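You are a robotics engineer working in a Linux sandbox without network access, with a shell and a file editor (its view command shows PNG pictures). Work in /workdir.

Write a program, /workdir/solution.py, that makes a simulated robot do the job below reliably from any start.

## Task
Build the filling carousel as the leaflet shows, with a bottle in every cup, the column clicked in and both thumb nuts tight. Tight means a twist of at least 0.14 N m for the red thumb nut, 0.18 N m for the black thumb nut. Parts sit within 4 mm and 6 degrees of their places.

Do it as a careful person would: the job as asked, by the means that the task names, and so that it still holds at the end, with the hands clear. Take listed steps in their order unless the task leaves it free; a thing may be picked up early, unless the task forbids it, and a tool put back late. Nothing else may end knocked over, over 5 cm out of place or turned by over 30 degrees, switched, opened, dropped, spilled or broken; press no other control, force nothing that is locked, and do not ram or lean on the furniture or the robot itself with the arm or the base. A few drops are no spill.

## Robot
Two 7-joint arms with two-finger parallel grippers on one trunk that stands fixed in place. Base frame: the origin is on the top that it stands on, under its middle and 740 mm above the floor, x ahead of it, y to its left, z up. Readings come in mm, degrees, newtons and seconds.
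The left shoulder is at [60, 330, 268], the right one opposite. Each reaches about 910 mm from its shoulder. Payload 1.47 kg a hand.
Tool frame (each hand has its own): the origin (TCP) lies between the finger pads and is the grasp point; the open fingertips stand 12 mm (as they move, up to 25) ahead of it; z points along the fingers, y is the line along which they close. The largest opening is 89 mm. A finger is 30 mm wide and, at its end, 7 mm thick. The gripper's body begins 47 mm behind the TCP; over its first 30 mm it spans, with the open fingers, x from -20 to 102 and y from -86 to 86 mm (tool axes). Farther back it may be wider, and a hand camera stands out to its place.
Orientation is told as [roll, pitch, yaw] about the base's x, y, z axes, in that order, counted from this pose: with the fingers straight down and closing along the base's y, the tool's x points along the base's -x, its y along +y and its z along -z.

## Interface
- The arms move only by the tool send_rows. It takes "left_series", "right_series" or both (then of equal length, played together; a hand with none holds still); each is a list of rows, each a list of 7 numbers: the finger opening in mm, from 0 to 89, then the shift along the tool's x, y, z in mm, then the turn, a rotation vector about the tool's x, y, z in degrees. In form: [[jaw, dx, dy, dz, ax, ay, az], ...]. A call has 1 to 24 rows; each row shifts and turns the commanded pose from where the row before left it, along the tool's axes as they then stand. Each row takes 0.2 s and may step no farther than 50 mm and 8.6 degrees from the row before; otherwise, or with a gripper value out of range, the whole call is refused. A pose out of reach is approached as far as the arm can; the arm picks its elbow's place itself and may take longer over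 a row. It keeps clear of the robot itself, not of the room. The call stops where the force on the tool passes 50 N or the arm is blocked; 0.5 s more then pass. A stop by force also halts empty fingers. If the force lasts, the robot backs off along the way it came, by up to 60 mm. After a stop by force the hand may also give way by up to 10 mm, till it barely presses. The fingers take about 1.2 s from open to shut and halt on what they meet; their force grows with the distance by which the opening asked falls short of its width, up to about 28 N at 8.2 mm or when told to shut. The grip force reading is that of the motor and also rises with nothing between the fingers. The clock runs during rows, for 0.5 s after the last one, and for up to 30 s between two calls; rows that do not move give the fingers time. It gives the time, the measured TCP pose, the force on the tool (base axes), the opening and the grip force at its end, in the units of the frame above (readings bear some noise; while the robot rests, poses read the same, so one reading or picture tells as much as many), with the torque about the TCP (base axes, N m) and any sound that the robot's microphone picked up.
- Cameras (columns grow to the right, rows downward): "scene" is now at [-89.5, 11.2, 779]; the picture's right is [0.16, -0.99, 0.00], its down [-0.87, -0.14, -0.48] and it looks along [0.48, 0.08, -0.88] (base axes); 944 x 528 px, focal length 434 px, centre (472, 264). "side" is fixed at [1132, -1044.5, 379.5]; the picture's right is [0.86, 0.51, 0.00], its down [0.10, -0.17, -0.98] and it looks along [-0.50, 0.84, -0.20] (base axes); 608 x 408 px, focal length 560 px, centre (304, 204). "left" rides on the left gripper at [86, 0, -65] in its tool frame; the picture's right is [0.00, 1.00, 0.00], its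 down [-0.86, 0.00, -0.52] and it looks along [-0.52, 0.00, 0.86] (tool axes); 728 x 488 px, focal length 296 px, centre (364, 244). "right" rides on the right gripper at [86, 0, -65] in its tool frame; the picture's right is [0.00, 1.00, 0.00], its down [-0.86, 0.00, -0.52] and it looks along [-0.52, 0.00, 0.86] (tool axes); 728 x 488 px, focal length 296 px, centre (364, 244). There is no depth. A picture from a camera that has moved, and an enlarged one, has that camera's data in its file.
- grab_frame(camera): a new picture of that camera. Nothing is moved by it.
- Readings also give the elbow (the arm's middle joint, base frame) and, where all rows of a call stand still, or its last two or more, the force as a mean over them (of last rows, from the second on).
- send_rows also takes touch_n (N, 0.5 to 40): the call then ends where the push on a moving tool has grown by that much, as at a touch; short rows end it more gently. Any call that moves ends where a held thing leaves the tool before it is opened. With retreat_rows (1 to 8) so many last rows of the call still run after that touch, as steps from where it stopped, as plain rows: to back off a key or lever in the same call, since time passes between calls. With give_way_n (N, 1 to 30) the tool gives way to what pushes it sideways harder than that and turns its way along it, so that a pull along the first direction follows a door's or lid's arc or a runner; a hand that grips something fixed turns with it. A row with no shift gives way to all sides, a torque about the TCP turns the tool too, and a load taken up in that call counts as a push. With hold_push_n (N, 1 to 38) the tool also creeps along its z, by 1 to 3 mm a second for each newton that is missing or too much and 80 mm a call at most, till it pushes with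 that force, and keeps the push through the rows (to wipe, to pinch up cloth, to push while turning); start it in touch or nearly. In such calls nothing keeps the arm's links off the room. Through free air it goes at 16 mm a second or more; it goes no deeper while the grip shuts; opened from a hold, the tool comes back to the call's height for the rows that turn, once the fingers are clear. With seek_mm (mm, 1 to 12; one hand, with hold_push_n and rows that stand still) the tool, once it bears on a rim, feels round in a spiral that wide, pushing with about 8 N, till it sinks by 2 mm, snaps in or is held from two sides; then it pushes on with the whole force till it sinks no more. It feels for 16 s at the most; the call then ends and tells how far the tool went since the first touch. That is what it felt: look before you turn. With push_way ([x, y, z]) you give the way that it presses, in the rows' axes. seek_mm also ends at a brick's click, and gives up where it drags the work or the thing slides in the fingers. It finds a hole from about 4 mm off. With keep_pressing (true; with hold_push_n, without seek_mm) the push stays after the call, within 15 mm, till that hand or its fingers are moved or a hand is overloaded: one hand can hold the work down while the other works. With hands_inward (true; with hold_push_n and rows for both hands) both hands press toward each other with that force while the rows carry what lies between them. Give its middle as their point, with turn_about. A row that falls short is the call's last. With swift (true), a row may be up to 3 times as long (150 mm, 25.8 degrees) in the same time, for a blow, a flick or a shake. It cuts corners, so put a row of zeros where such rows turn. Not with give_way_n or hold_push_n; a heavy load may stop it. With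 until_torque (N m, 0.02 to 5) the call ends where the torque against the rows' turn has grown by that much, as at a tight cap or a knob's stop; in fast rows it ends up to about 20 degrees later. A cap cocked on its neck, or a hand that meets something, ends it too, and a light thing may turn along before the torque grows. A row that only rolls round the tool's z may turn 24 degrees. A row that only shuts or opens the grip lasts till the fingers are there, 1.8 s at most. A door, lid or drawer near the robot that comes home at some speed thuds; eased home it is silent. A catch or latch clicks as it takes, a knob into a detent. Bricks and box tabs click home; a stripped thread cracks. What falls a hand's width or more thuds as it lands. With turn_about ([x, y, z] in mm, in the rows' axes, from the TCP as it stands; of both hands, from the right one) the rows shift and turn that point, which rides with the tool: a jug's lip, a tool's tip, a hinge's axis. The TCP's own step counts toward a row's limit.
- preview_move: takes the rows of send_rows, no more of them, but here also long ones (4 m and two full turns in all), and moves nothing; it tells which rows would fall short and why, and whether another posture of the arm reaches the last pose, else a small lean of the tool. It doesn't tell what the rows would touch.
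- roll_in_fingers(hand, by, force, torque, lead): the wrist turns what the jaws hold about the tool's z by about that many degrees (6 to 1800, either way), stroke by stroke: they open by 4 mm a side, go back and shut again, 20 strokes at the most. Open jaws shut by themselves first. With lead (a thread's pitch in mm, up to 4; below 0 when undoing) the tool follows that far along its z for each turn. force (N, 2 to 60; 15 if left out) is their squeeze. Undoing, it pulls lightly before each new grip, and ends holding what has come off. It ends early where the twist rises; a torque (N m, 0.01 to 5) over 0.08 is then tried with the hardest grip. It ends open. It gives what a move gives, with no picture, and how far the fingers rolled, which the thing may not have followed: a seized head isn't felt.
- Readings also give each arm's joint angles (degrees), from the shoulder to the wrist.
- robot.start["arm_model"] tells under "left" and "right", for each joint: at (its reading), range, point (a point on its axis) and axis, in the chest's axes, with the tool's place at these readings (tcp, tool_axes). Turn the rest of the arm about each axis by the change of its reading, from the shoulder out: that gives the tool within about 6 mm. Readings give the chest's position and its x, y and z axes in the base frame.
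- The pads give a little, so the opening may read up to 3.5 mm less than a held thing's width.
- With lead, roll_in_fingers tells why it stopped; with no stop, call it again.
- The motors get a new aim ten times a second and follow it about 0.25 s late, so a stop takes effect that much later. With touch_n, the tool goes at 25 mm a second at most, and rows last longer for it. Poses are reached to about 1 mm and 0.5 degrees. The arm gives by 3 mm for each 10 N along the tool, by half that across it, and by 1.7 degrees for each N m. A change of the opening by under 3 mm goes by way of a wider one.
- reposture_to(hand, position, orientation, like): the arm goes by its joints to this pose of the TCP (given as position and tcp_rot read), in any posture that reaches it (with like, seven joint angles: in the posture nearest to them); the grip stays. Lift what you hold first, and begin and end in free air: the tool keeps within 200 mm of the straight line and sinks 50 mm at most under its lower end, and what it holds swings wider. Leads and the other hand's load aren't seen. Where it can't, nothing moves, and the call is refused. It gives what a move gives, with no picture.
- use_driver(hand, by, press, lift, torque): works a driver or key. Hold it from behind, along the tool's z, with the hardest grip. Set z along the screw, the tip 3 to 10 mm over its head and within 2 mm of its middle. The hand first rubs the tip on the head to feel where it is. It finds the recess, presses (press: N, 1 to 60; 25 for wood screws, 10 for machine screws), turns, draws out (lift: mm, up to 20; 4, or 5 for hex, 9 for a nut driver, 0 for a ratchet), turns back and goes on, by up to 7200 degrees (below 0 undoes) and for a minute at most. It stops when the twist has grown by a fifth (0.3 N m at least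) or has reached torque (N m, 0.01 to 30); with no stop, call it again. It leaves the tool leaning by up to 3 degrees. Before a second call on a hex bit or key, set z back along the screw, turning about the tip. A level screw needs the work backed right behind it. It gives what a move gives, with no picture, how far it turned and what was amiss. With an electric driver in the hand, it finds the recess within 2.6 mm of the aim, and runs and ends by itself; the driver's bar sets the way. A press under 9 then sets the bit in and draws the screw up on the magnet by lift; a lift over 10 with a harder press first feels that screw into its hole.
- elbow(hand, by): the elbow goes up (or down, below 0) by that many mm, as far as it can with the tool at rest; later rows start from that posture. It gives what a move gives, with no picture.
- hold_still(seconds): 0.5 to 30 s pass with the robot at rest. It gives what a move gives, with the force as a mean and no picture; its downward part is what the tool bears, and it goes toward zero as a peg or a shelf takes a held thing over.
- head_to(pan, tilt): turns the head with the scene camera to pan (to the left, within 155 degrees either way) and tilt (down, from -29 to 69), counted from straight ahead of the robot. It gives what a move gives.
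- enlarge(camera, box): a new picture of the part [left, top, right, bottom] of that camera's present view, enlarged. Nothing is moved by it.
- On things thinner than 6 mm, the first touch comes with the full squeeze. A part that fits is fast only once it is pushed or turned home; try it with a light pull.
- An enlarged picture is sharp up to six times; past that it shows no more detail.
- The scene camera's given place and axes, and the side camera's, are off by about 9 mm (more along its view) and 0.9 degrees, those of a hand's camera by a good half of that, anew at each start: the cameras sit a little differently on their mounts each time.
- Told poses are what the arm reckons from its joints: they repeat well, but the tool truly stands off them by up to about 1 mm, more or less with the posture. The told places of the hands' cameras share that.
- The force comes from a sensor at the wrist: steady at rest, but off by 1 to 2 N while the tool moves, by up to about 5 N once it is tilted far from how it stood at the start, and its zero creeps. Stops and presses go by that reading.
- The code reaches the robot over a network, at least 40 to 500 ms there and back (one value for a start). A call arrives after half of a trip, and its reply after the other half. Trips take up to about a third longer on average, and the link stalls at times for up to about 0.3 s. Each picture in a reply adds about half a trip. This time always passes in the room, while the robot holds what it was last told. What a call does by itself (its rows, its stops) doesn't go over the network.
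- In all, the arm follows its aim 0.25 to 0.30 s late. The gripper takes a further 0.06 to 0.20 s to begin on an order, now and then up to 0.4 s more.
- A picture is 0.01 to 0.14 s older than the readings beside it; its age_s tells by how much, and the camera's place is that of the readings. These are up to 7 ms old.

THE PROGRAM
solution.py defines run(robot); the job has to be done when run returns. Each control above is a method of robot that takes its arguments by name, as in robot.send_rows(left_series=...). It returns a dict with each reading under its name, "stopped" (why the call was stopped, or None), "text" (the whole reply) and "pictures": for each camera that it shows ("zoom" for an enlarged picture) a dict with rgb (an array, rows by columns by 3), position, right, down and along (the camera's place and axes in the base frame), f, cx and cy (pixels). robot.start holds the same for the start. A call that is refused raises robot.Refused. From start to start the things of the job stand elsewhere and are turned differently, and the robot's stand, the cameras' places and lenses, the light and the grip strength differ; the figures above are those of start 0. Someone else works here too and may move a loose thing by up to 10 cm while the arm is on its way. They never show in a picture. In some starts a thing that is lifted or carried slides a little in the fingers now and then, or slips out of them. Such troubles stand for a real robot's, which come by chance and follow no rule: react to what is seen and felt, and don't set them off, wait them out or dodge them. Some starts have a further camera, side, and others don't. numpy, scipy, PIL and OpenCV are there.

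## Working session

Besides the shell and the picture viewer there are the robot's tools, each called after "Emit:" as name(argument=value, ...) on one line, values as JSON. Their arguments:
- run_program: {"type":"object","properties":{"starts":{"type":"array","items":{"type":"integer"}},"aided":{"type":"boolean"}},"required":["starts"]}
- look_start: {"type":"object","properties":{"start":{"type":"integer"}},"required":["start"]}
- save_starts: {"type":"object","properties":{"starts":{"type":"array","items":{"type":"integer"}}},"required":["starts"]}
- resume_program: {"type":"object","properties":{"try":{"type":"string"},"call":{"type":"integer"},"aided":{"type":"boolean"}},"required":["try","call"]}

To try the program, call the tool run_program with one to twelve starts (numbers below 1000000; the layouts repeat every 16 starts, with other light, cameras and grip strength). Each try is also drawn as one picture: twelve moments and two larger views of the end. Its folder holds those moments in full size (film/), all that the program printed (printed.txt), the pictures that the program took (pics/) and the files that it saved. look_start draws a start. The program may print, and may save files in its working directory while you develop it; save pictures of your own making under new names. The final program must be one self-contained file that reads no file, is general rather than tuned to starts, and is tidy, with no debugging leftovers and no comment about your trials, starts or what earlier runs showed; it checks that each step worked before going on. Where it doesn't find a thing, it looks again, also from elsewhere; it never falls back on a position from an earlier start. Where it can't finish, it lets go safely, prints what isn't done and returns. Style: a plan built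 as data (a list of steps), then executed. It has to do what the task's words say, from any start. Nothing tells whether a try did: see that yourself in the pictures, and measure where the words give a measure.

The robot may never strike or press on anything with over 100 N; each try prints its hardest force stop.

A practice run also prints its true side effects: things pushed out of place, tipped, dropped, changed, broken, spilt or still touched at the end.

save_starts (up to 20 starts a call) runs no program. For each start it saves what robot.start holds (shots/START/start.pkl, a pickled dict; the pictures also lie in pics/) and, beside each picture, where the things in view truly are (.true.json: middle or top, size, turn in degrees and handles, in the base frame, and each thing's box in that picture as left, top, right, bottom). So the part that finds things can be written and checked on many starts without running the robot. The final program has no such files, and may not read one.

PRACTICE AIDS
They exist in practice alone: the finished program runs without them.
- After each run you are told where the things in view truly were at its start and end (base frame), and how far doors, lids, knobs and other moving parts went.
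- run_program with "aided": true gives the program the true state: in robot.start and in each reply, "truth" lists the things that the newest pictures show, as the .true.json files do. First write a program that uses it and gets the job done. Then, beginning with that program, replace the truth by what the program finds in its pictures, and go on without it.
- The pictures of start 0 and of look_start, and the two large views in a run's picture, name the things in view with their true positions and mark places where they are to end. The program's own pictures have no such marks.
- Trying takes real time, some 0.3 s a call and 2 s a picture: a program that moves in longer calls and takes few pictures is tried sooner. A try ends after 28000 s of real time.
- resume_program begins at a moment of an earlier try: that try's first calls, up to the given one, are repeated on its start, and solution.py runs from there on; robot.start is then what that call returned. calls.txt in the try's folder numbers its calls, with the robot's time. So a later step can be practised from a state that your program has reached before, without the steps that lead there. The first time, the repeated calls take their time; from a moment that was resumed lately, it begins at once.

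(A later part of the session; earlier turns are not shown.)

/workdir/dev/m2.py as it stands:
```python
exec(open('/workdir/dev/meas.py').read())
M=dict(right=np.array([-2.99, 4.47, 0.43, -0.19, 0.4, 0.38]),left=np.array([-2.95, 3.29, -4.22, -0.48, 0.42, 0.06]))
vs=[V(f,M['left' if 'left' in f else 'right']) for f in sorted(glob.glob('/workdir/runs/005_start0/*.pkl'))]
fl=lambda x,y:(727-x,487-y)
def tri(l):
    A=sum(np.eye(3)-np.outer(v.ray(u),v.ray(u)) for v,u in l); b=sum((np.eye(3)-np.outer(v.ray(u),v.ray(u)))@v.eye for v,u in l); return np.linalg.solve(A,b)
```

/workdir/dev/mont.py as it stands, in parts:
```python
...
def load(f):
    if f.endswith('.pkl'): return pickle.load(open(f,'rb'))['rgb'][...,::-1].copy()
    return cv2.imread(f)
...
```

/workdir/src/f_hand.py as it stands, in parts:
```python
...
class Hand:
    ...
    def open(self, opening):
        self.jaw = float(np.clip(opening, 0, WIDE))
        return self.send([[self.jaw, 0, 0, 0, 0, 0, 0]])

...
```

```bash
cd /workdir && cat src/a_geometry.py src/b_arm.py
```

```text
import itertools
from dataclasses import dataclass, field
from functools import lru_cache

import cv2
import numpy as np
from scipy.spatial.distance import cdist
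from scipy.spatial.transform import Rotation

X, Y, Z = np.eye(3)


# ---------------------------------------------------------------- poses (4 x 4, mm and degrees)

def pose(at=(0, 0, 0), axes=None):
    T = np.eye(4)
    T[:3, 3] = at
    if axes is not None:
        T[:3, :3] = axes
    return T


def shift(x=0.0, y=0.0, z=0.0):
    return pose((x, y, z))


def turn(axis, degrees):
    return pose(axes=cv2.Rodrigues(np.radians(degrees) * np.asarray(axis, float))[0])


def inverse(T):
    return pose(-T[:3, :3].T @ T[:3, 3], T[:3, :3].T)


def apply(T, points):
    return np.asarray(points, float) @ T[:3, :3].T + T[:3, 3]


def unit(v):
    return v / np.maximum(np.linalg.norm(v, axis=-1, keepdims=True), 1e-9)


def rotation_vector(axes):
    return Rotation.from_matrix(axes).as_rotvec(degrees=True)


def nudge(T, step):
    """T moved by a shift and a rotation vector, both along its own axes."""
    return T @ pose(step[:3], turn(step[3:6], 1)[:3, :3])


def difference(A, B):
    """The step with which nudge takes A to B."""
    D = inverse(A) @ B
    return np.r_[D[:3, 3], rotation_vector(D[:3, :3])]


def gap(A, B):
    return float(np.linalg.norm(A[:3, 3] - B[:3, 3]))


def angle(u, v):
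    return float(np.degrees(np.arccos(np.clip(unit(u) @ unit(v), -1, 1))))


def heading(T):
    return float(np.degrees(np.arctan2(T[1, 0], T[0, 0])))


def wrap(degrees, period=360.0):
    return (degrees + period / 2) % period - period / 2


def stood_up(T, up=Z):
    """T turned about its origin by the least angle that sets its z along up."""
    axis = np.cross(T[:3, 2], up)
    return pose(T[:3, 3], turn(unit(axis), angle(T[:3, 2], up))[:3, :3] @ T[:3, :3])


def between(A, B, share):
    return nudge(A, difference(A, B) * share)


def chain(start, goals, step, swing):
    """Poses along straight lines through the goals, at most step mm and swing degrees apart."""
    poses = []
    for A, B in zip([start, *goals], goals):
        whole = difference(A, B)
        n = max(1, int(np.ceil(max(np.linalg.norm(whole[:3]) / step, np.linalg.norm(whole[3:]) / swing))))
        poses += [nudge(A, whole * k / n) for k in range(1, n + 1)]
    return poses


# ---------------------------------------------------------------- shapes

AXIS = -500.0
CELL = 0.2


class Solid:
    """A profile of (radius, height) corners, anticlockwise, swept round a point or a rectangle."""

    def __init__(self, profile, frame=None, half=(0, 0), cut=False, drawn=True):
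        self.profile = np.array(profile, float)
        self.frame = np.eye(4) if frame is None else frame
        self.back = inverse(self.frame)
        self.half = np.array(half, float)
        self.cut, self.drawn = cut, drawn
        real = self.profile[self.profile[:, 0] > AXIS]
        self.low = np.array([real[:, 0].min() - 12, self.profile[:, 1].min() - 3])
        self.high = self.profile.max(0) + 3
        inside = np.zeros(np.ceil((self.high - self.low) / CELL).astype(int)[::-1] + 1, np.uint8)
        filled = self.profile + np.outer(np.sign(self.profile[:, 1] - self.profile[:, 1].mean()), (0, 2 * cut))
        cv2.fillPoly(inside, [np.round((filled - self.low) / CELL * 8).astype(np.int32)], 1, shift=3)
        self.table = CELL * (cv2.distanceTransform(1 - inside, cv2.DIST_L2, 5)
                             - np.maximum(cv2.distanceTransform(inside, cv2.DIST_L2, 5) - 1, 0))

    def corners(self):
        reach = self.half + self.high[0] - 3
        heights = self.profile[:, 1].min(), self.profile[:, 1].max()
        return apply(self.frame, list(itertools.product((-reach[0], reach[0]), (-reach[1], reach[1]), heights)))

    def distance(self, points):
        p = apply(self.back, points)
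        a, b = np.abs(p[:, 0]) - self.half[0], np.abs(p[:, 1]) - self.half[1]
        r = np.hypot(np.maximum(a, 0), np.maximum(b, 0)) + np.minimum(np.maximum(a, b), 0)
        z = np.clip(p[:, 2], self.low[1], self.high[1])
        i = ((np.clip(r, self.low[0], self.high[0]) - self.low[0]) / CELL + 0.5).astype(int)
        near = self.table[((z - self.low[1]) / CELL + 0.5).astype(int), i]
        beyond = np.hypot(np.maximum(r - self.high[0], 0), p[:, 2] - z)
        return np.where(beyond > 0, 3 + np.hypot(near - 3, beyond), near)

    def contour(self, r, z, step):
        """Points and tangents of the line that one corner of the profile sweeps."""
        half, r = self.half + min(r, 0), max(r, 0)
        points, tangents = [], []
        for k in range(4):
            out = turn(Z, 90 * k)[:3, 0]
            along = np.cross(Z, out)
            depth, length = half[k % 2], half[1 - k % 2]
            n = int(np.ceil(2 * length / step))
            s = ((np.arange(n) + 0.5) / max(n, 1) * 2 - 1) * length
            points.append(out * (depth + r) + s[:, None] * along)
            tangents.append(np.tile(along, (n, 1)))
            n = int(round(r * np.pi / 2 / step))
            a = (np.arange(n)[:, None] + 0.5) / max(n, 1) * np.pi / 2
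            points.append(out * depth + along * length + r * (np.cos(a) * out + np.sin(a) * along))
            tangents.append(np.cos(a) * along - np.sin(a) * out)
        return apply(self.frame, np.vstack(points) + z * Z), np.vstack(tangents) @ self.frame[:3, :3].T

    def creases(self, step):
        sides = unit(np.roll(self.profile, -1, 0) - self.profile)
        sharp = (np.sum(sides * np.roll(sides, 1, 0), 1) < 0.85) & (self.profile[:, 0] > AXIS)
        return [self.contour(r, z, step) for r, z in self.profile[sharp]]

    def skin(self, step):
        rings = []
        for a, b in zip(self.profile, np.roll(self.profile, -1, 0)):
            if min(a[0], b[0]) > AXIS:
                rings += list(np.linspace(a, b, int(np.hypot(*(b - a)) / step) + 2))
        return np.vstack([self.contour(r, z, step)[0] for r, z in np.unique(np.round(rings, 1), axis=0)])

    def outlines(self, eye, step):
        """Points and tangents of the lines where the swept walls turn away from the eye."""
        eye = apply(self.back, eye)
        quarters = [(1, 1), (1, -1), (-1, 1), (-1, -1)] if self.half.any() else [(0, 0)]
        lines = []
        for a, b in zip(self.profile, np.roll(self.profile, -1, 0)):
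            length = np.hypot(*(b - a))
            if min(a[0], b[0]) < 0 or b[1] - a[1] < 1 or length < step:
                continue
            outward, upward = (b[1] - a[1]) / length, (a[0] - b[0]) / length
            n = int(length / step)
            r, z = (a + (b - a) * ((np.arange(n) + 0.5) / n)[:, None]).T
            for quarter in quarters:
                centre = self.half * quarter
                away = eye[:2] - centre
                cosine = (outward * a[0] + upward * (a[1] - eye[2])) / (outward * np.hypot(*away) + 1e-9)
                for side in (-1, 1) if abs(cosine) < 1 else ():
                    t = np.arctan2(away[1], away[0]) + side * np.arccos(cosine)
                    out = np.array([np.cos(t), np.sin(t)])
                    if (out * quarter >= 0).all():
                        tangent = self.frame[:3, :3] @ np.r_[-upward * out, outward]
                        lines.append((apply(self.frame, np.c_[centre + r[:, None] * out, z]), np.tile(tangent, (n, 1))))
        return lines


def rod(outline, **how):
    """A solid without a bore, from its outline of (radius, height) corners going up."""
    return Solid([(AXIS, outline[0][1]), *outline, (AXIS, outline[-1][1])], **how)


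def block(size, at, round_by=0.0, **how):
    """A box of this size; at is the frame of the middle of its bottom."""
    half = np.array(size[:2]) / 2 - round_by
    return rod([(round_by, 0), (round_by, size[2])], frame=at, half=half, **how)


class Shape:
    """Solids less cuts, and printed rings (x, y, radius, height), with z up as the part is built in."""

    def __init__(self, *solids, marks=(), step=1.5):
        self.solids, self.marks, self.step = solids, marks, step
        corners = np.vstack([s.corners() for s in solids if not s.cut])
        self.low, self.high = corners.min(0), corners.max(0)
        self.middle = (self.low + self.high) / 2
        self.radius = float(np.linalg.norm(self.high - self.low) / 2)
        lines = [line for s in solids if s.drawn for line in s.creases(step)]
        lines += [rod([(r, 0), (r, 1)], frame=shift(x, y)).contour(r, z, min(step, 1.5)) for x, y, r, z in marks]
        self.lines = self.on_skin(lines)
        skin = np.vstack([s.skin(4 * step) for s in solids if not s.cut])
        self.skin = skin[np.unique(np.round(skin / (2 * step)), axis=0, return_index=True)[1]]

    def distance(self, points):
        d = np.min([s.distance(points) for s in self.solids if not s.cut], axis=0)
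        for s in self.solids:
            if s.cut:
                d = np.maximum(d, -s.distance(points))
        return d

    def on_skin(self, lines):
        if not lines:
            return np.zeros((0, 3)), np.zeros((0, 3))
        points, tangents = (np.vstack(part) for part in zip(*lines))
        keep = np.abs(self.distance(points)) < 0.45
        return points[keep], tangents[keep]

    def hides(self, points, eye, skin=-0.35, step=1.0):
        """Which points lie behind the shape for this eye."""
        way = unit(eye - points)
        with np.errstate(divide="ignore", invalid="ignore"):
            a, b = (self.low - 1 - points) / way, (self.high + 1 - points) / way
        enter = np.maximum(np.nanmax(np.minimum(a, b), 1), 0.6)
        leave = np.minimum(np.nanmin(np.maximum(a, b), 1), np.linalg.norm(eye - points, axis=1))
        hidden = np.zeros(len(points), bool)
        crossing = np.flatnonzero(leave > enter)
        if len(crossing):
            n = int(np.clip((leave - enter)[crossing].max() / step, 3, 60))
            t = enter[crossing, None] + (leave - enter)[crossing, None] * np.linspace(0, 1, n) ** 1.3
            probes = points[crossing, None] + t[..., None] * way[crossing, None]
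            hidden[crossing] = (self.distance(probes.reshape(-1, 3)).reshape(-1, n) < skin).any(1)
        return hidden

    def edges(self, eye):
        """The points and tangents of the edges that this eye sees."""
        outlines = [line for s in self.solids if s.drawn and not s.cut for line in s.outlines(eye, self.step)]
        points, tangents = (np.vstack(part) for part in zip(self.lines, self.on_skin(outlines)))
        keep = ~self.hides(points, eye)
        return points[keep], tangents[keep]


# ---------------------------------------------------------------- the arms' joints and bodies

DOWN = np.diag([-1.0, 1.0, -1.0])
CROSS = np.array([np.cross(np.eye(3), axis) for axis in np.eye(3)])


def tool_pose(position, rot):
    return pose(position, Rotation.from_euler("xyz", rot, degrees=True).as_matrix() @ DOWN)


def tool_rot(T):
    return Rotation.from_matrix(T[:3, :3] @ DOWN).as_euler("xyz", degrees=True)


class Joints:
    """Forward and inverse kinematics of one arm, from the model that the robot tells."""

    def __init__(self, start, side):
        model = start["arm_model"][side]
        chest = pose(start["chest position"], np.array(start["chest axes"]).T)
        self.zero = np.array(model["at"], float)
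        self.low, self.high = np.array(model["range"], float).T
        self.points = apply(chest, model["point"])
        self.axes = unit(np.array(model["axis"], float) @ chest[:3, :3].T)
        self.tool = tool_pose(start[side + "_position"], start[side + "_tcp_rot"])
        self.cross = self.cross_of(self.axes)

    def forward(self, q):
        """The tool's pose, and a point on each joint's axis with that axis."""
        t = np.radians(q - self.zero)[:, None, None]
        steps = np.tile(np.eye(4), (7, 1, 1))
        steps[:, :3, :3] += np.sin(t) * self.cross + (1 - np.cos(t)) * self.cross @ self.cross
        steps[:, :3, 3] = self.points - np.einsum("nij,nj->ni", steps[:, :3, :3], self.points)
        for k in range(1, 7):
            steps[k] = steps[k - 1] @ steps[k]
        points = np.einsum("nij,nj->ni", steps[:, :3, :3], self.points) + steps[:, :3, 3]
        return steps[6] @ self.tool, points, np.einsum("nij,nj->ni", steps[:, :3, :3], self.axes)

    def solve(self, goal, q, held=None, rounds=30):
        """The joint angles that reach the goal with the least motion from q, or None; held names a joint that stays."""
        q = np.array(q, float)
        for _ in range(rounds):
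            T, points, axes = self.forward(q)
            twist = cv2.Rodrigues(goal[:3, :3] @ T[:3, :3].T)[0].ravel()
            error = np.r_[(goal[:3, 3] - T[:3, 3]) / 300, twist]
            if np.abs(error).max() < 1e-3:
                return q
            J = np.vstack([np.einsum("nij,nj->in", self.cross_of(axes), (T[:3, 3] - points) / 300), axes.T])
            if held is not None:
                J[:, held] = 0
            step = np.degrees(J.T @ np.linalg.solve(J @ J.T + 1e-3 * np.eye(6), error))
            q += step * min(1, 30 / max(np.abs(step).max(), 1e-9))
        return None

    @staticmethod
    def cross_of(axes):
        return np.einsum("nk,kij->nij", axes, CROSS)

    def slack(self, q):
        """How far the nearest joint is from its end; the elbow is also kept off the straight."""
        return float(min((q - self.low).min(), (self.high - q).min(), q[3] - 22))

    def trace(self, q, poses):
        """The postures that the arm takes when it follows these poses from q, or None if it cannot."""
        postures = []
        for T in poses:
            last, q = q, self.solve(T, q, rounds=8)
            if q is None or np.abs(q - last).max() > 35 or self.slack(q) < min(7, self.slack(last) - 0.1):
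                return None
            postures.append(q)
        return postures

    def postures(self, goal):
        """Postures with the elbow at several places that reach the goal."""
        toward = goal[:3, 3] - self.points[0]
        bearing = self.axes[0][2] * np.degrees(np.arctan2(toward[1], toward[0]))
        found = []
        for first, second, third in [(0, 15, 0), (-25, 30, 30), (-50, 45, 60), (30, 30, -35), (55, -45, -30),
                                     (55, -70, -60), (-90, 75, 90)]:
            q = np.array([bearing + first, second, third, 115, 0, 70, 0], float)
            q[6] = self.roll_to(goal, q)
            q = self.solve(goal, q, held=2)
            if q is not None:
                q[::2] = wrap(q[::2])
                if self.slack(q) > 7:
                    found.append(q)
        return found

    def roll_to(self, goal, q):
        T, _, axes = self.forward(q)
        return float(np.degrees(np.arctan2(np.cross(T[:3, 0], goal[:3, 0]) @ axes[6], T[:3, 0] @ goal[:3, 0])))


def fingertip(opening):
    """How far the fingertips stand ahead of the TCP; the fingers swing on 55 mm links."""
    return np.sqrt(55.0 ** 2 - (opening / 2 - 8.94) ** 2) - 30.04


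def balls(a, b, radius, spacing=None):
    """Rows of (x, y, z, radius) along a line."""
    a, b = np.array([*a, radius], float), np.array([*b, radius], float)
    n = int(np.linalg.norm(b - a) / (spacing or radius * 0.7)) + 1
    return a + (b - a) * (np.arange(n + 1) / n)[:, None]


def finger_balls(opening):
    """Both fingers with their links, in the tool's frame."""
    y, tip = opening / 2, fingertip(opening)
    rows = [balls((-13.5, y + out, tip - back), (13.5, y + out, tip - back), 1.5, 4)
            for out, back in [(1.5, 1.5), (5.5, 1.5), (1.5, 6), (5.5, 6), (12.5, 10), (12.5, 15)]]
    rows += [balls((-8, y + 7, tip - back), (8, y + 7, tip - back), 7) for back in (14, 21, 28, 35)]
    rows += [balls((x, y + 12, tip - 42), (x, y + 27, tip - 60), 12) for x in (-5, 5)]
    rows += [balls((x, y + 27, tip - 62), (x, 45, -92), 14) for x in (-5, 5)]
    rows += [balls((x, y + 11, tip - 46), (x, 20, -76), 9) for x in (-8, 8)]
    one = np.vstack(rows)
    return np.vstack([one, one * (1, -1, 1, 1)])


BODY_BALLS = np.vstack([balls((0, -22, -78), (0, 22, -78), 22), balls((0, -18, -108), (0, 18, -108), 40),
                        balls((0, 0, -125), (0, 0, -160), 44), balls((35, 0, -125), (88, 0, -88), 13),
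                        balls((90, -6, -72), (90, 6, -72), 21), balls((-46, -6, -108), (-46, 6, -108), 30)])


@lru_cache(maxsize=None)
def hand_balls(opening):
    return np.vstack([finger_balls(opening), BODY_BALLS])


def placed(T, rows):
    return np.c_[apply(T, rows[:, :3]), rows[:, 3]]


def link_balls(points, axes):
    """The arm as four groups of balls: the post with the shoulder, the upper arm, the forearm and the wrist."""
    shoulder, top, elbow, wrist, flange = points[[1, 2, 3, 4, 6]]
    up, along = unit(top - shoulder), axes[4] * np.sign(axes[4] @ (wrist - elbow))
    bend = wrist - along * ((wrist - elbow) @ along)
    above = flange + axes[6] * ((wrist - flange) @ axes[6])
    lobe = shoulder - 68 * np.sign(shoulder[1]) * axes[1]
    post = [balls(shoulder * (1, 1, 0), shoulder, 54), balls(shoulder, lobe, 52)]
    upper = [balls(lobe, lobe + 110 * up, 46), balls(shoulder + 125 * up, top - 30 * up, 54),
             balls(elbow - 38 * axes[3], elbow + 38 * axes[3], 56)]
    fore = [balls(bend + 50 * along, wrist - 60 * along, 52)]
    end = [balls(wrist - 25 * axes[5], wrist + 25 * axes[5], 50), balls(above, flange, 48)]
    return [np.vstack(group) for group in (post, upper, fore, end)]


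def apart(a, b):
    """The least room between two sets of balls."""
    return float((cdist(a[:, :3], b[:, :3]) - a[:, 3:] - b[:, 3]).min())
```

```bash
cd /workdir && cat src/e_scene.py src/f_hand.py dev/stub.py dev/t_survey.py dev/mock.py
```

```text
# ---------------------------------------------------------------- what stands where

WALL_X = -172.0
HEAD_POST = balls((-50, 0, 0), (-115, 0, 800), 60)


class Trouble(Exception):
    """A step did not work out as planned."""


@dataclass(eq=False)
class Thing:
    kind: Kind
    pose: np.ndarray
    built: bool = False

    @property
    def middle(self):
        return apply(self.pose, self.kind.shape.middle)


class Scene:
    def __init__(self):
        self.things = []

    def all(self, kind):
        return [thing for thing in self.things if thing.kind is kind]

    def one(self, kind):
        return next(iter(self.all(kind)), None)

    def room(self, rows, skip=(), table=True):
        """The room between each ball and the nearest thing, the table or the wall; 40 mm at most."""
        points, radii = rows[:, :3], rows[:, 3]
        room = np.minimum(points[:, 0] - WALL_X - radii, 40)
        if table:
            room = np.minimum(room, points[:, 2] - radii)
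        low, high = points.min(0) - radii.max() - 40, points.max(0) + radii.max() + 40
        for thing in self.things:
            shape, middle = thing.kind.shape, thing.middle
            if thing in skip or (middle + shape.radius < low).any() or (middle - shape.radius > high).any():
                continue
            local = apply(inverse(thing.pose), points)
            near = np.maximum(local - shape.high, shape.low - local).max(1) - radii < room
            if near.any():
                room[near] = np.minimum(room[near], shape.distance(local[near]) - radii[near])
        return room

    def hides(self, points, eye, skip=()):
        """Which points lie behind some thing for this eye."""
        hidden = np.zeros(len(points), bool)
        way = unit(points - eye)
        for thing in self.things:
            if thing not in skip and len(points):
                shape, toward = thing.kind.shape, thing.middle - eye
                if toward @ toward - (way @ toward).max() ** 2 < shape.radius ** 2:
                    back = inverse(thing.pose)
                    hidden |= shape.hides(apply(back, points), apply(back, eye), skin=-0.5, step=1.5)
        return hidden


# ---------------------------------------------------------------- moving a hand

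WIDE = 89.0
TRAVEL_ROOM = 12.0
LINK_ROOM = 6.0
CAMERA = pose((86, 0, -65), np.array([[0, 1, 0], [-0.8566, 0, -0.516], [-0.516, 0, 0.8566]]).T)


def upright(x, y, z, yaw):
    return tool_pose((x, y, z), (0, 0, yaw))


def raised(T, by):
    return shift(z=by) @ T


class Hand:
    def __init__(self, robot, side, scene):
        self.robot, self.side, self.scene = robot, side, scene
        self.sign = 1 if side == "left" else -1
        self.joints = Joints(robot.start, side)
        self.other = None
        self.mount = np.zeros(6)
        self.load = self.hold = None
        self.read(robot.start)
        self.aim, self.jaw = self.at, WIDE

    def read(self, reply):
        self.at = tool_pose(reply[self.side + "_position"], reply[self.side + "_tcp_rot"])
        self.q = np.array(reply[self.side + "_joint angles"], float)
        self.width = float(reply[self.side + "_width"])
        self.force = np.array(reply[self.side + "_force"], float)
        return reply

    def call(self, control, **arguments):
        """Runs a control that takes this hand by name and may leave it anywhere."""
        reply = self.read(getattr(self.robot, control)(hand=self.side, **arguments))
        self.aim = self.at
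        return reply

    def send(self, rows, **options):
        return self.read(self.robot.send_rows(**{self.side + "_series": [[float(v) for v in row] for row in rows]}, **options))

    def move(self, *goals, step=45.0, swing=8.4, **options):
        """Goes along straight lines through the goals; gives the last reply."""
        poses, last = [], self.aim
        for goal in goals:
            poses += [last] * bool(poses) + chain(last, [goal], step, swing)
            last = goal
        for first in range(0, len(poses), 24):
            part = poses[first:first + 24]
            reply = self.send([[self.jaw, *difference(A, B)] for A, B in zip([self.aim, *part], part)], **options)
            off = difference(part[-1], self.at)
            strayed = np.linalg.norm(off[:3]) > 2.5 or np.linalg.norm(off[3:]) > 1.5
            self.aim = self.at if strayed or reply["stopped"] else nudge(part[-1], 0.25 * off)
            if reply["stopped"]:
                break
        return reply

    def go(self, *goals, **how):
        """A move that has to arrive."""
        reply = self.move(*goals, **how)
        if reply["stopped"] or gap(self.at, goals[-1]) > 5:
            raise Trouble(f"the {self.side} hand did not get there ({reply['stopped'] or 'out of reach'})")

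    def open(self, opening):
        self.jaw = float(np.clip(opening, 0, WIDE))
        return self.send([[self.jaw, 0, 0, 0, 0, 0, 0]])

    def look(self, at=None, radius=None):
        """A picture from this hand, enlarged round a point where one is given."""
        if at is None:
            return View(self.robot.grab_frame(camera=self.side)["pictures"][self.side], self)
        full = self.robot.start["pictures"][self.side]
        return View(enlarged(self.robot, self.side, full, nudge(self.at @ CAMERA, self.mount), at, radius), self)

    # ---- room

    def body(self):
        T, points, axes = self.joints.forward(self.q)
        return np.vstack([*link_balls(points, axes), placed(T, hand_balls(round(self.width))[::4])])

    def tool_balls(self, opening=None, load=None, hold=None):
        """The hand, with what it holds or is to hold, in the tool's frame."""
        load, hold = (self.load, self.hold) if load is None else (load, hold)
        rows = hand_balls(round(max(self.width, self.jaw) if opening is None else opening))
        if load is None:
            return rows
        skin = apply(hold, load.kind.shape.skin)
        return np.vstack([rows, np.c_[skin, np.zeros(len(skin))]])

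    def link_room(self, postures, tool):
        """The room of the links among the things, and of the arm to itself and to the other arm."""
        fixed = np.vstack([self.other.body(), HEAD_POST])
        coarse = np.vstack([tool[tool[:, 3] > 10], tool[tool[:, 3] <= 10][::8]])
        room, moving = 40.0, []
        for q in postures:
            T, points, axes = self.joints.forward(q)
            post, upper, fore, wrist = link_balls(points, axes)
            hand = placed(T, coarse)
            moving += [upper, fore, wrist]
            room = min(room, apart(np.vstack([upper, fore, wrist, hand]), fixed) - 15,
                       apart(np.vstack([fore, wrist, hand]), post), apart(np.vstack([wrist, hand]), upper),
                       apart(hand, fore))
        return min(room, float(self.scene.room(np.vstack(moving)).min()) - 6)

    def tool_room(self, poses, tool, skip=()):
        """The least room of the hand at each of these poses."""
        rows = np.vstack([placed(T, tool) for T in poses])
        return self.scene.room(rows, (self.load, *skip)).reshape(len(poses), -1).min(1)

    def passes(self, poses, postures, tool, skip=()):
        """Whether a way is free; near its ends it may be as tight as the ends themselves."""
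        rooms = self.tool_room(poses, tool, skip)
        places = np.array([T[:3, 3] for T in poses])
        need = np.full(len(poses), TRAVEL_ROOM)
        for end in (0, -1):
            need = np.minimum(need, rooms[end] - 1.5 + 0.1 * np.linalg.norm(places - places[end], axis=1))
        ends = self.link_room(postures[:1], tool)
        return (rooms >= need).all() and self.link_room(postures[::2] + postures[-1:], tool) >= min(LINK_ROOM, ends - 2)

    # ---- ways

    def line(self, q, goals, tool, skip=()):
        """The posture at the end of straight lines through the goals, or None where they are not free."""
        start = self.joints.forward(q)[0]
        poses = chain(start, goals, 18, 8)
        postures = self.joints.trace(q, poses)
        if postures and self.passes([start, *poses], [q, *postures], tool, skip):
            return postures[-1]
        return None

    def arches(self, start, goal):
        """Ways over the things between two poses, lowest first, turning either way round."""
        whole = rotation_vector(goal[:3, :3] @ start[:3, :3].T)
        spins = [0] if abs(whole[2]) < 30 else [0, -360 * np.sign(whole[2])]
        opening = np.array([400, 250 * self.sign, 0])
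        lowest = max(start[2, 3], goal[2, 3])
        for detour in (False, True):
            for height in lowest + np.array([0, 30, 60, 100, 150]):
                A, B = raised(start, height - start[2, 3]), raised(goal, height - goal[2, 3])
                for spin in spins:
                    middles = [pose(between(A, B, s)[:3, 3], (turn(Z, spin * s) @ between(A, B, s))[:3, :3]) for s in (1 / 3, 2 / 3)]
                    if detour:
                        middles = [pose((T[:3, 3] + opening + height * Z) / 2, T[:3, :3]) for T in middles]
                    way = [start, *([] if detour else [A]), *(middles if spin or detour else []), B, goal]
                    yield [T for before, T in zip(way, way[1:]) if np.abs(T - before).max() > 0.01] or [goal]

    def arch(self, q, goal, tool, then=(), skip=()):
        """The first free way of straight lines from q to the goal after which the arm can go on through then."""
        start = self.joints.forward(q)[0]
        for way in self.arches(start, goal):
            end = self.line(q, way, tool, skip)
            if end is not None and self.can_go_on(end, then, tool):
                return way
        return None

    def can_go_on(self, q, then, tool):
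        postures = self.joints.trace(q, chain(self.joints.forward(q)[0], then, 40, 8)) if then else [q]
        return bool(postures) and self.link_room([q, *postures[1::2], postures[-1]], tool) >= LINK_ROOM

    def postures(self, goal, tool, then=()):
        """The postures at the goal from which the arm can go on through then, best first."""
        def cost(q):
            return (-min(self.link_room([q], tool), 25) - 0.5 * min(self.joints.slack(q), 30)
                    + 0.04 * np.abs(q - self.q).sum() + 0.04 * abs(q[2]))
        return (q for q in sorted(self.joints.postures(goal), key=cost) if self.can_go_on(q, then, tool))

    def swings_free(self, way, tool):
        for a, b in zip(way, way[1:]):
            postures = list(np.linspace(a, b, int(np.abs(b - a).max() / 4) + 2))
            if not self.passes([self.joints.forward(q)[0] for q in postures], postures, tool):
                return False
        return True

    def swing_way(self, q, tool):
        """Postures through which the joints can turn from where they are to q."""
        def above(q, height):
            T = self.joints.forward(q)[0]
            return self.joints.solve(raised(T, max(height - T[2, 3], 30)), q)

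        def outward(q):
            return self.joints.solve(pose((400, 300 * self.sign, 320), self.joints.forward(q)[0][:3, :3]), q)

        def stops(q):
            return [[]] + [[v] for v in (above(q, 230), above(q, 330), outward(q)) if v is not None and self.joints.slack(v) > 3]

        ways = [[self.q, *a, *b, q] for a in stops(self.q) for b in stops(q)]
        ways.sort(key=lambda way: np.abs(np.diff(way, axis=0)).sum() + 30 * len(way))
        return next((way[1:] for way in ways if self.swings_free(way, tool)), None)

    def travel(self, goal, then=(), posture=None):
        """Takes the hand to the goal through free air, in a posture from which it can go on through then."""
        tool = self.tool_balls()
        near = gap(self.at, goal) < 150 and np.linalg.norm(difference(self.at, goal)[3:]) < 100
        way = self.arch(self.q, goal, tool, then) if self.load or (near and posture is None) else None
        if way:
            return self.go(*way, step=35 if self.load else 48)
        for q in itertools.chain([] if posture is None else [posture], self.postures(goal, tool, then)):
            way = self.swing_way(q, tool)
            if way:
                return self.swing(way, goal)
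        way = self.arch(self.q, goal, tool, then)
        if not way:
            raise Trouble(f"the {self.side} hand has no free way")
        self.go(*way)

    def swing(self, way, goal):
        """Turns the joints through these postures, in pieces short enough to stay on the checked way."""
        pieces = [q for a, b in zip([self.q, *way], way)
                  for q in np.linspace(a, b, int(np.abs((b - a) * (1, 1, 1, 1, 0.7, 0.7, 0.4)).max() / 50) + 2)[1:]]
        for q in pieces:
            T = goal if q is pieces[-1] else self.joints.forward(q)[0]
            try:
                reply = self.call("reposture_to", position=T[:3, 3].tolist(), orientation=tool_rot(T).tolist(), like=q.tolist())
            except self.robot.Refused as refusal:
                raise Trouble(f"the {self.side} arm cannot take that posture ({refusal})")
            if reply["stopped"] or gap(self.at, T) > 5:
                raise Trouble(f"the {self.side} arm did not get there ({reply['stopped'] or 'out of reach'})")
            self.aim = T

    def park(self):
        goal = upright(400, 470 * self.sign, 300, 90 * self.sign)
        if gap(self.at, goal) > 20:
            self.travel(goal)
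@dataclass(eq=False)
class Kind:
    name: str
    shape: Shape
import pickle,time
def run(robot):
    scene=Scene(); L,R=Hand(robot,'left',scene),Hand(robot,'right',scene); L.other,R.other=R,L
    scene.things.append(Thing(Kind('x',Shape(block((230,520,275),shift(190,0,0)),step=20)),np.eye(4)))
    scene.things.append(Thing(Kind('x',Shape(block((600,1200,100),shift(400,0,0)),step=40)),np.eye(4)))
    pics=[]; truth=robot.start.get('truth'); t0=time.process_time()
    def grab(h,tag):
        p=robot.grab_frame(camera=h.side)['pictures'][h.side]; pics.append((h.side,tag,p,h.q))
    for h in (L,R): h.go(raised(h.at,max(340-h.at[2,3],5)))
    R.park()
    for h in (L,R):
        s=h.sign
        for x,y,yaw in [(360,330,0),(400,230,90),(340,450,180),(400,430,270),(520,380,180)]:
            h.travel(upright(x,y*s,340,yaw*s)); grab(h,'survey')
        for yaw,z in [(180,240),(270,190),(90,190),(0,240)]:
            h.travel(upright(440,10,z,yaw*s)); grab(h,'base')
        h.park()
    robot.head_to(pan=0,tilt=62)
    pics.append(('scene','scene',robot.grab_frame(camera='scene')['pictures']['scene'],None))
    pickle.dump(dict(pics=pics,q=(L.q,R.q)),open('survey.pkl','wb')); print('cpu',time.process_time()-t0)
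# kinematic stand-in for the robot, for dry runs of the motion code
import pickle,numpy as np
class Mock:
    class Refused(Exception): pass
    def __init__(s,G,n):
        s.G=G; s.start=pickle.load(open(f'/workdir/shots/{n}/start.pkl','rb')); s.d=dict(s.start); s.K={h:G['Joints'](s.start,h) for h in('left','right')}; s.calls=0; s.log=[]
    def setq(s,h,q):
        T=s.K[h].forward(q)[0]; s.d[h+'_joint angles']=list(q); s.d[h+'_position']=list(T[:3,3]); s.d[h+'_tcp_rot']=list(s.G['tool_rot'](T)); s.calls+=1; return dict(s.d)
    def send_rows(s,left_series=None,right_series=None,**k):
        h='left' if left_series else 'right'; q=np.array(s.d[h+'_joint angles']); T=s.K[h].forward(q)[0]
        for r in left_series or right_series:
            assert np.linalg.norm(r[1:4])<=50 and (np.linalg.norm(r[4:])<=8.6),r
            T=s.G['nudge'](T,np.array(r[1:])); q=s.K[h].solve(T,q); s.d[h+'_width']=r[0]
        s.log.append(('rows',h,len(left_series or right_series),np.round(q).tolist())); return s.setq(h,q)
    def reposture_to(s,hand,position,orientation,like):
        s.log.append(('rep',hand,np.round(position).tolist(),np.round(like).tolist())); return s.setq(hand,s.K[hand].solve(s.G['tool_pose'](position,orientation),like))
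    def grab_frame(s,camera): return dict(s.d)
    def head_to(s,**k): return dict(s.d)
```

View /workdir/start0/pics/000_scene.png

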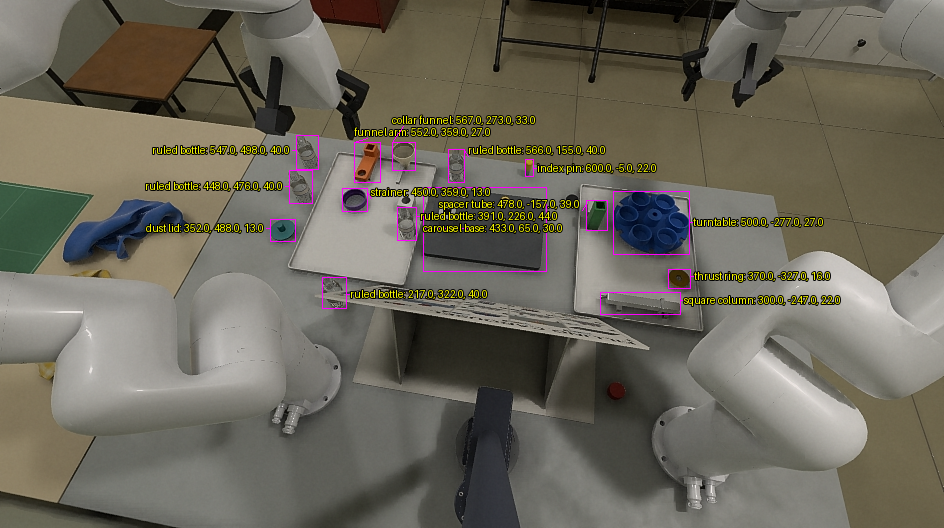

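View /workdir/start0/pics/000_side.png

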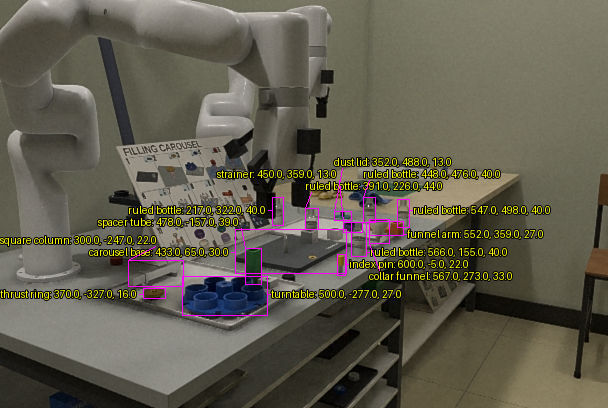

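```bash
cd /workdir && cat dev/meas.py dev/m4.py dev/mont.py; ls shots/0 shots/0/pics; python3 -c "
import json
d=json.load(open('shots/0/pics/'+[f for f in __import__('os').listdir('shots/0/pics') if f.endswith('scene.true.json')][0]))
print(json.dumps(d)[:3000])"
```

```text
# offline measuring tool: parametric shapes fitted to calibrated pictures
import sys,glob,pickle
exec(open('/workdir/src/a_geometry.py').read())
from scipy.optimize import least_squares
class V:
    def __init__(s,f,mount=np.zeros(6)):
        p=pickle.load(open(f,'rb')) if isinstance(f,str) else f
        s.name=f if isinstance(f,str) else ''; s.rgb=p['rgb']; s.f=p['f']; s.c=np.array([p['cx'],p['cy']])-0.5
        U,_,W=np.linalg.svd(np.array([p['right'],p['down'],p['along']]).T)
        s.told=pose(p['position'],U@W); s.set(mount)
        s.im=cv2.GaussianBlur(np.sqrt(s.rgb.astype(np.float32)+4)*16,(0,0),0.8)
    def set(s,m): s.T=nudge(s.told,np.array(m,float)); s.I=inverse(s.T); s.eye=s.T[:3,3]
    def proj(s,P):
        q=apply(s.I,P); return q[...,:2]/q[...,2:]*s.f+s.c
    def ray(s,u): return unit(np.r_[(np.array(u)-s.c)/s.f,1])@s.T[:3,:3].T
    def atz(s,u,z): d=s.ray(u); return s.eye+d*(z-s.eye[2])/d[2]
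    def find(s,u,n,rng):
        t=np.arange(-rng-1,rng+1.01,0.5); g=u[:,None]+n[:,None]*t[None,:,None]
        tt=np.c_[-n[:,1],n[:,0]][:,None]
        pr=sum(cv2.remap(s.im,(g+k*tt).astype(np.float32),None,cv2.INTER_LINEAR,borderMode=cv2.BORDER_REPLICATE) for k in(-1,0,1))/3
        e=np.linalg.norm(pr[:,2:]-pr[:,:-2],axis=2); t=t[1:-1]
        pk=(e[:,1:-1]>=e[:,2:])&(e[:,1:-1]>e[:,:-2])
        sc=np.where(pk,np.sqrt(e[:,1:-1])*np.exp(-(t[1:-1]/rng)**2),0); k=sc.argmax(1)+1; i=np.arange(len(u))
        a,b,c=e[i,k-1],e[i,k],e[i,k+1]
        off=t[k]+0.25*np.clip((a-c)/np.minimum(a-2*b+c,-1e-6),-1,1)
        ok=(sc.max(1)>0)&(b>2.5)&(u>3).all(1)&(u<np.array(s.rgb.shape[1::-1])-4).all(1)
        return off,ok,b
def draw(views,shape,T,out='/workdir/v/a.png',cols=2,crop=None,size=600):
    ims=[]
    for v in views:
        P,_=shape.edges(apply(inverse(T),v.eye)); u=v.proj(apply(T,P))
        lo,hi=u.min(0),u.max(0); m=(lo+hi)/2; h=(hi-lo).max()*0.58
        k=size/2/h; A=np.array([[k,0,size/2-k*m[0]],[0,k,size/2-k*m[1]]])
        im=cv2.warpAffine(v.rgb[...,::-1].copy(),A,(size,size),flags=cv2.INTER_CUBIC)
        for q in u*k+A[:,2]: cv2.circle(im,tuple(np.round(q*16).astype(int)),14,(0,0,255),-1,cv2.LINE_AA,4)
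        ims.append(im[::-1,::-1])
    while len(ims)%cols: ims.append(ims[0]*0)
    im=np.vstack([np.hstack(ims[i:i+cols]) for i in range(0,len(ims),cols)])
    if out: cv2.imwrite(out,im)
    return im
def rect(v,z,c,half,k=6,T=np.eye(4),grid=10):
    """picture drawn onto the plane z of frame T, about c, with a grid"""
    xs=np.arange(-half[0]*k,half[0]*k)/k+c[0]; ys=-np.arange(-half[1]*k,half[1]*k)/k+c[1]
    G=np.stack([*np.meshgrid(xs,ys),np.full((len(ys),len(xs)),z)],-1)
    im=cv2.remap(v.rgb[...,::-1].copy(),v.proj(apply(T,G)).astype(np.float32),None,cv2.INTER_CUBIC)
    if grid:
      for g in range(int(np.ceil(xs[0]/grid))*grid,int(xs[-1])+1,grid):
        x=int(round((g-xs[0])*k)); im[::6,x:x+1]=(0,0,255); cv2.putText(im,str(g),(x+1,10),0,0.35,(0,255,255),1)
      for g in range(int(np.ceil(ys[-1]/grid))*grid,int(ys[0])+1,grid):
        y=int(round((ys[0]-g)*k)); im[y:y+1,::6]=(0,0,255); cv2.putText(im,str(g),(0,y-1),0,0.35,(0,255,255),1)
    return im
def pfit(views,make,par,T,free,dof=(1,1,0,0,0,1),ranges=(3,1.5,0.8,0.6),mounts=None,verbose=True):
    """make(par)->Shape; free: names of fitted parameters; mounts: {hand: 6-vector} fitted too"""
    par=dict(par); dof=np.flatnonzero(dof)
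    for rng in ranges:
      for it in range(2):
        S=make(par); Sd={n:make({**par,n:par[n]+0.3}) for n in free}; rows=[];res=[];wts=[]
        hands=sorted(mounts) if mounts else []
        for v in views:
            eye=apply(inverse(T),v.eye); P,Tn=S.edges(eye)
            u=v.proj(apply(T,P)); tg=unit(v.proj(apply(T,P+0.1*Tn))-u); n=np.c_[-tg[:,1],tg[:,0]]
            px=v.f/apply(v.I@T,S.middle)[2]
            off,ok,_=v.find(u,n,max(1.5,rng*px)); J=[]
            for d in dof: J.append(((v.proj(apply(nudge(T,np.eye(6)[d]*0.01),P))-u)*n).sum(1)/0.01)
            from scipy.spatial import cKDTree
            for nm in free:
                P2,T2=Sd[nm].edges(eye); _,i=cKDTree(np.c_[P2,T2*3]).query(np.c_[P,Tn*3]); d=P2[i]-P; d-=T2[i]*(d*T2[i]).sum(1)[:,None]
                d[np.linalg.norm(d,axis=1)>0.55]=0
                J.append(((v.proj(apply(T,P+d))-u)*n).sum(1)/0.3)
            for h in hands:
                for d in range(6):
                    if h in v.name.split('/')[-1]:
                        v.set(mounts[h]+np.eye(6)[d]*0.01); J.append(((v.proj(apply(T,P))-u)*n).sum(1)/0.01); v.set(mounts[h])
                    else: J.append(np.zeros(len(u)))
            rows.append(np.array(J).T[ok]/px); res.append(off[ok]/px)
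        J=np.vstack(rows); r=np.concatenate(res); x=np.zeros(J.shape[1])
        for k in range(6):
            w=1/(1+((r-J@x)/(rng*0.35))**2)**2; x=np.linalg.solve(J.T@(J*w[:,None])+0.02*np.eye(len(x)),J.T@(w*r))
        st=np.zeros(6); st[dof]=x[:len(dof)]; T=nudge(T,st)
        for i,nm in enumerate(free): par[nm]+=x[len(dof)+i]
        for i,h in enumerate(hands):
            mounts[h]=mounts[h]+x[len(dof)+len(free)+6*i:][:6]
            for v in views:
                if h in v.name.split('/')[-1]: v.set(mounts[h])
    if verbose: print({k:round(float(par[k]),2) for k in free},'T',np.round(T[:3,3],2),round(heading(T),2),'tilt',round(angle(T[:3,2],Z),2),'med',round(float(np.median(abs(r))),3),len(r),{h:np.round(m,2).tolist() for h,m in (mounts or {}).items()})
    return par,T
exec(open('/workdir/dev/m2.py').read())
ws={f.split('/')[-1][4:-4].split('_',1)[1]:V(f,M['left' if 'left' in f else 'right']) for f in sorted(glob.glob('/workdir/runs/008_start0/*.pkl'))}
def tip(w): return 12+np.sqrt(55**2-(35.465-(88.8-w)/2)**2)-42.04
named=lambda n:[v for v in vs if n+'.pkl' in v.name]
ims=[]
def go(name,views,make,par,T,free=None,dof=(1,1,0,0,0,0),ranges=(2.5,1.5,0.8,0.5),show=None):
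    print(name,end=' '); _,T=pfit(views,make,par,T,[],dof=dof,ranges=ranges[:2],verbose=False)
    par,T=pfit(views,make,par,T,free or list(par),dof=dof,ranges=ranges[1:]); ims.append(draw(show or views[:2],make(par),T,None,2,size=380)); return par,T
def tt(p):
    cups=[Solid([(p['ri'],p['t']-1),(p['ro'],p['t']-1),(p['ro'],p['ch']),(p['ri'],p['ch'])],turn(Z,60*k)@shift(p['R'])) for k in range(6)]
    cuts=[block((20,p['nw'],p['t']+.0),turn(Z,60*k+30)@shift(p['nr']+10),cut=True) for k in range(6)]
    return Shape(Solid([(p['b'],0),(78,0),(78,p['t']),(15,p['t']),(15,30),(p['b'],30)]),*cups,*cuts,step=2)
go('tt',named('tt')+[vs[i] for i in (0,)],tt,dict(ri=18,ro=20,t=4,ch=20,R=52,nw=10,nr=68,b=5.4),shift(500,-277,12)@turn(Z,90),dof=(1,1,1,0,0,1),ranges=(4,2,1,.6))
go('ring',named('ring'),lambda p:Shape(Solid([(p['b'],0),(20,0),(20,5),(p['c'],5),(p['b'],4)])),dict(b=5.3,c=6.3),shift(370,-327,13),dof=(1,1,1,0,0,0))
go('tube',named('tube'),lambda p:Shape(Solid([(p['i']-12+p['c'],0),(p['c'],0),(p['c'],70),(p['i']-12+p['c'],70)],half=(12-p['c'],12-p['c']))),dict(i=8.5,c=2),shift(478,-157,4)@turn(Z,4),free=['i'],dof=(1,1,1,0,0,1))
def arm(p): return Shape(block((p['l0']+p['l1'],p['w'],p['h']),shift((p['l0']-p['l1'])/2,0,0),4),Solid([(p['i']-p['b']+2,p['h']-1),(2,p['h']-1),(2,30),(p['i']-p['b']+2,30)],half=(p['b']-2,p['b']-2)),
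   rod([(p['r'],0),(p['r'],p['h'])],frame=shift(-p['d']),cut=True))
go('arm',named('arm'),arm,dict(l0=15,l1=78,w=30,h=12,i=8.5,b=13,r=9.6,d=63),shift(552,359,12)@turn(Z,-4)@shift(31.5),free=['l0','l1','w','h','i','b','r','d'],dof=(1,1,1,0,0,1))
def fun(p): return Shape(Solid([(3,0),(p['a'],0),(4.8,p['z1']),(p['b'],p['z2']),(p['b'],p['z3']),(p['c'],p['z3']),(p['c'],p['z3']+2),(25.65,p['z4']),(25.65,58),(p['i'],58),(p['i'],p['z5']),(p['j'],p['z6']),(3,14)]))
pf=dict(a=4.3,z1=12,b=9,z2=15,z3=25,c=13,z4=48,i=24,z5=49,j=7,z6=24)
go('fun',named('fun'),fun,pf,shift(567,273,4),free=['i','z5','j'],dof=(1,1,1,0,0,0))
go('funs',[ws['fun_side']],fun,pf,shift(480,150,300-48-tip(51)),free=['a','z1','b','z2','z3','c','z4'],dof=(1,1,1,1,1,0),show=[ws['fun_side'],ws['fun_under']])
def st(p): return Shape(Solid([(AXIS,0),(p['a']-1.2,0),(p['a'],1.5),(p['a'],p['z']),(26,p['z']),(26,18),(p['i'],18),(p['i'],p['z2']),(p['j'],p['z2']),(p['j'],p['z3']),(AXIS,p['z3'])]))
ps=dict(a=23,z=6,i=23.8,z2=8,j=21,z3=2)
go('str',named('str'),st,ps,shift(450,359,4),free=['i','z2','j','z3'],dof=(1,1,1,0,0,0))
go('strs',[ws['str_side']],st,ps,shift(480,150,300-7-tip(52)),free=['a','z'],dof=(1,1,1,1,1,0),show=[ws['str_side'],ws['str_under']])
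def bot(p): return Shape(Solid([(AXIS,0),(15,0),(17,2),(17,52),(15.5,57),(10,62),(9.6,63.5),(11,63.5),(11,65.5),(9.6,65.5),(9.6,80),(p['i'],80),(p['i'],62),(AXIS,62)]),marks=[(0,0,17.2,p[k]) for k in 'abcdef'])
go('bot',[ws['bot_side']],bot,dict(i=7.6,a=25.5,b=27,c=28.7,d=38.7,e=40.3,f=42),shift(479.6,150,300-68-tip(19)),free=list('abcdef'),dof=(1,1,1,1,1,0),ranges=(.8,.7,.5),show=[ws['bot_side'],ws['bot_under']])
def col(p): return Shape(Solid([(AXIS,0),(.6-p['c'],0),(.6,p['c']*1.5),(.6,p['z1']),(3.6,p['z1']),(3.6,p['z2']),(.6,p['z2']),(.6,p['z3']-2),(-.9,p['z3']),(AXIS,p['z3'])],half=(p['h']-.6,p['h']-.6)),rod([(p['r'],p['z3']-1),(p['r'],144),(p['r']-1,145)]))
Tc=shift(300,-247,22)@turn(Z,90)@turn(Y,90)@shift(z=-72.5)
go('col',named('col'),col,dict(c=1.5,z1=28,z2=33,z3=135,h=8,r=4),Tc,free=['z1','z2','z3','h','r'],dof=(1,1,1,1,1,0))
cv2.imwrite('/workdir/v/a.png',np.vstack([np.hstack(ims[i:i+2]) for i in range(0,10,2)]))
import sys,glob,pickle,cv2,numpy as np
def load(f):
    if f.endswith('.pkl'): return pickle.load(open(f,'rb'))['rgb'][...,::-1].copy()
    return cv2.imread(f)
def mont(files,out,cols=3,scale=1.0,flip=False):
    ims=[]
    for f in files:
        im=load(f)
        if flip: im=im[::-1,::-1].copy()
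        im=cv2.resize(im,(int(728*scale),int(728*scale*im.shape[0]/im.shape[1])),interpolation=cv2.INTER_AREA)
        cv2.putText(im,f.split('/')[-1][:-4],(5,18),0,0.55,(0,255,255),1); ims.append(im)
    h=max(i.shape[0] for i in ims)
    ims=[np.pad(i,((0,h-i.shape[0]),(0,0),(0,0))) for i in ims]
    while len(ims)%cols: ims.append(ims[0]*0)
    cv2.imwrite(out,np.vstack([np.hstack(ims[i:i+cols]) for i in range(0,len(ims),cols)]))
if __name__=='__main__':
    mont(sys.argv[4:],'/workdir/v/a.png',int(sys.argv[1]),float(sys.argv[2]),sys.argv[3]=='1')
shots/0:
pics
start.pkl

shots/0/pics:
000_left.json
000_left.png
000_left.true.json
000_right.json
000_right.png
000_right.true.json
000_scene.json
000_scene.png
000_scene.true.json
000_side.json
000_side.png
000_side.true.json
{"time_s": 0.0, "things": [{"name": "carousel base", "centre": [433.0, 65.0, 30.0], "size": [240.0, 176.0, 59.0], "yaw": 91.0, "tilt": 0, "foot_top_z": [0.0, 59.0], "box": [423, 187, 546, 271]}, {"name": "thrust ring", "centre": [370.0, -327.0, 16.0], "size": [40.0, 40.0, 5.0], "yaw": 90.0, "tilt": 0, "foot_top_z": [13.0, 18.0], "box": [668, 269, 690, 288]}, {"name": "turntable", "centre": [500.0, -277.0, 27.0], "size": [156.0, 156.0, 30.0], "yaw": 90.0, "tilt": 0, "foot_top_z": [12.0, 42.0], "box": [613, 191, 689, 254]}, {"name": "index pin", "centre": [600.0, -5.0, 22.0], "size": [16.0, 16.0, 44.0], "yaw": -101.0, "tilt": 0, "foot_top_z": [0.0, 44.0], "box": [525, 159, 533, 176]}, {"name": "ruled bottle", "centre": [217.0, 322.0, 40.0], "size": [34.0, 34.0, 80.0], "yaw": 30.0, "tilt": 0, "foot_top_z": [0.0, 80.0], "box": [322, 277, 346, 308]}, {"name": "ruled bottle", "centre": [566.0, 155.0, 40.0], "size": [34.0, 34.0, 80.0], "yaw": -87.0, "tilt": 0, "foot_top_z": [0.0, 80.0], "box": [448, 149, 464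, 182]}, {"name": "ruled bottle", "centre": [391.0, 226.0, 44.0], "size": [34.0, 34.0, 80.0], "yaw": -135.0, "tilt": 0, "foot_top_z": [4.0, 84.0], "box": [397, 207, 416, 240]}, {"name": "ruled bottle", "centre": [448.0, 476.0, 40.0], "size": [34.0, 34.0, 80.0], "yaw": 46.0, "tilt": 0, "foot_top_z": [0.0, 80.0], "box": [289, 170, 312, 203]}, {"name": "ruled bottle", "centre": [547.0, 498.0, 40.0], "size": [34.0, 34.0, 80.0], "yaw": 58.0, "tilt": 0, "foot_top_z": [0.0, 80.0], "box": [296, 135, 318, 169]}, {"name": "ruled bottle", "centre": [199.0, 501.0, 40.0], "size": [34.0, 34.0, 80.0], "yaw": 78.0, "tilt": 0, "foot_top_z": [0.0, 80.0]}, {"name": "spacer tube", "centre": [478.0, -157.0, 39.0], "size": [24.0, 24.0, 70.0], "yaw": 4.0, "tilt": 0, "foot_top_z": [4.0, 74.0], "box": [586, 200, 607, 230]}, {"name": "funnel arm", "centre": [552.0, 359.0, 27.0], "size": [93.0, 30.0, 30.0], "yaw": -4.0, "tilt": 0, "foot_top_z": [12.0, 42.0], "box": [354, 142, 380, 182]}, {"name": "collar funnel", "centre": [567.0, 273.0, 33.0], "size": [51.0, 51.0, 58.0], "yaw": -107.0, "tilt": 0, "foot_top_z": [4.0, 62.0], "box": [392, 142, 415, 170]}, {"name": "strainer", "centre": [450.0, 359.0, 13.0], "size": [52.0, 52.0, 18.0], "yaw": -109.0, "tilt": 0, "foot_top_z": [4.0, 22.0], "box": [342, 188, 367, 211]}, {"name": "dust lid", "centre": [352.0, 488.0, 13.0], "size": [52.0, 52.0, 25.0], "yaw": 67.0, "tilt": 0, "foot_top_z": [0.0, 25.0], "box": [270, 219, 295, 241]}, {"name": "square column", "centre": [300.0, -247.0, 22.0], "size": [22.0, 22.0, 145.0], "yaw": -70.0, "tilt": 90, "foot_top_z": [11.0, 33.0], "box": [600, 292, 680, 314]}]}
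```

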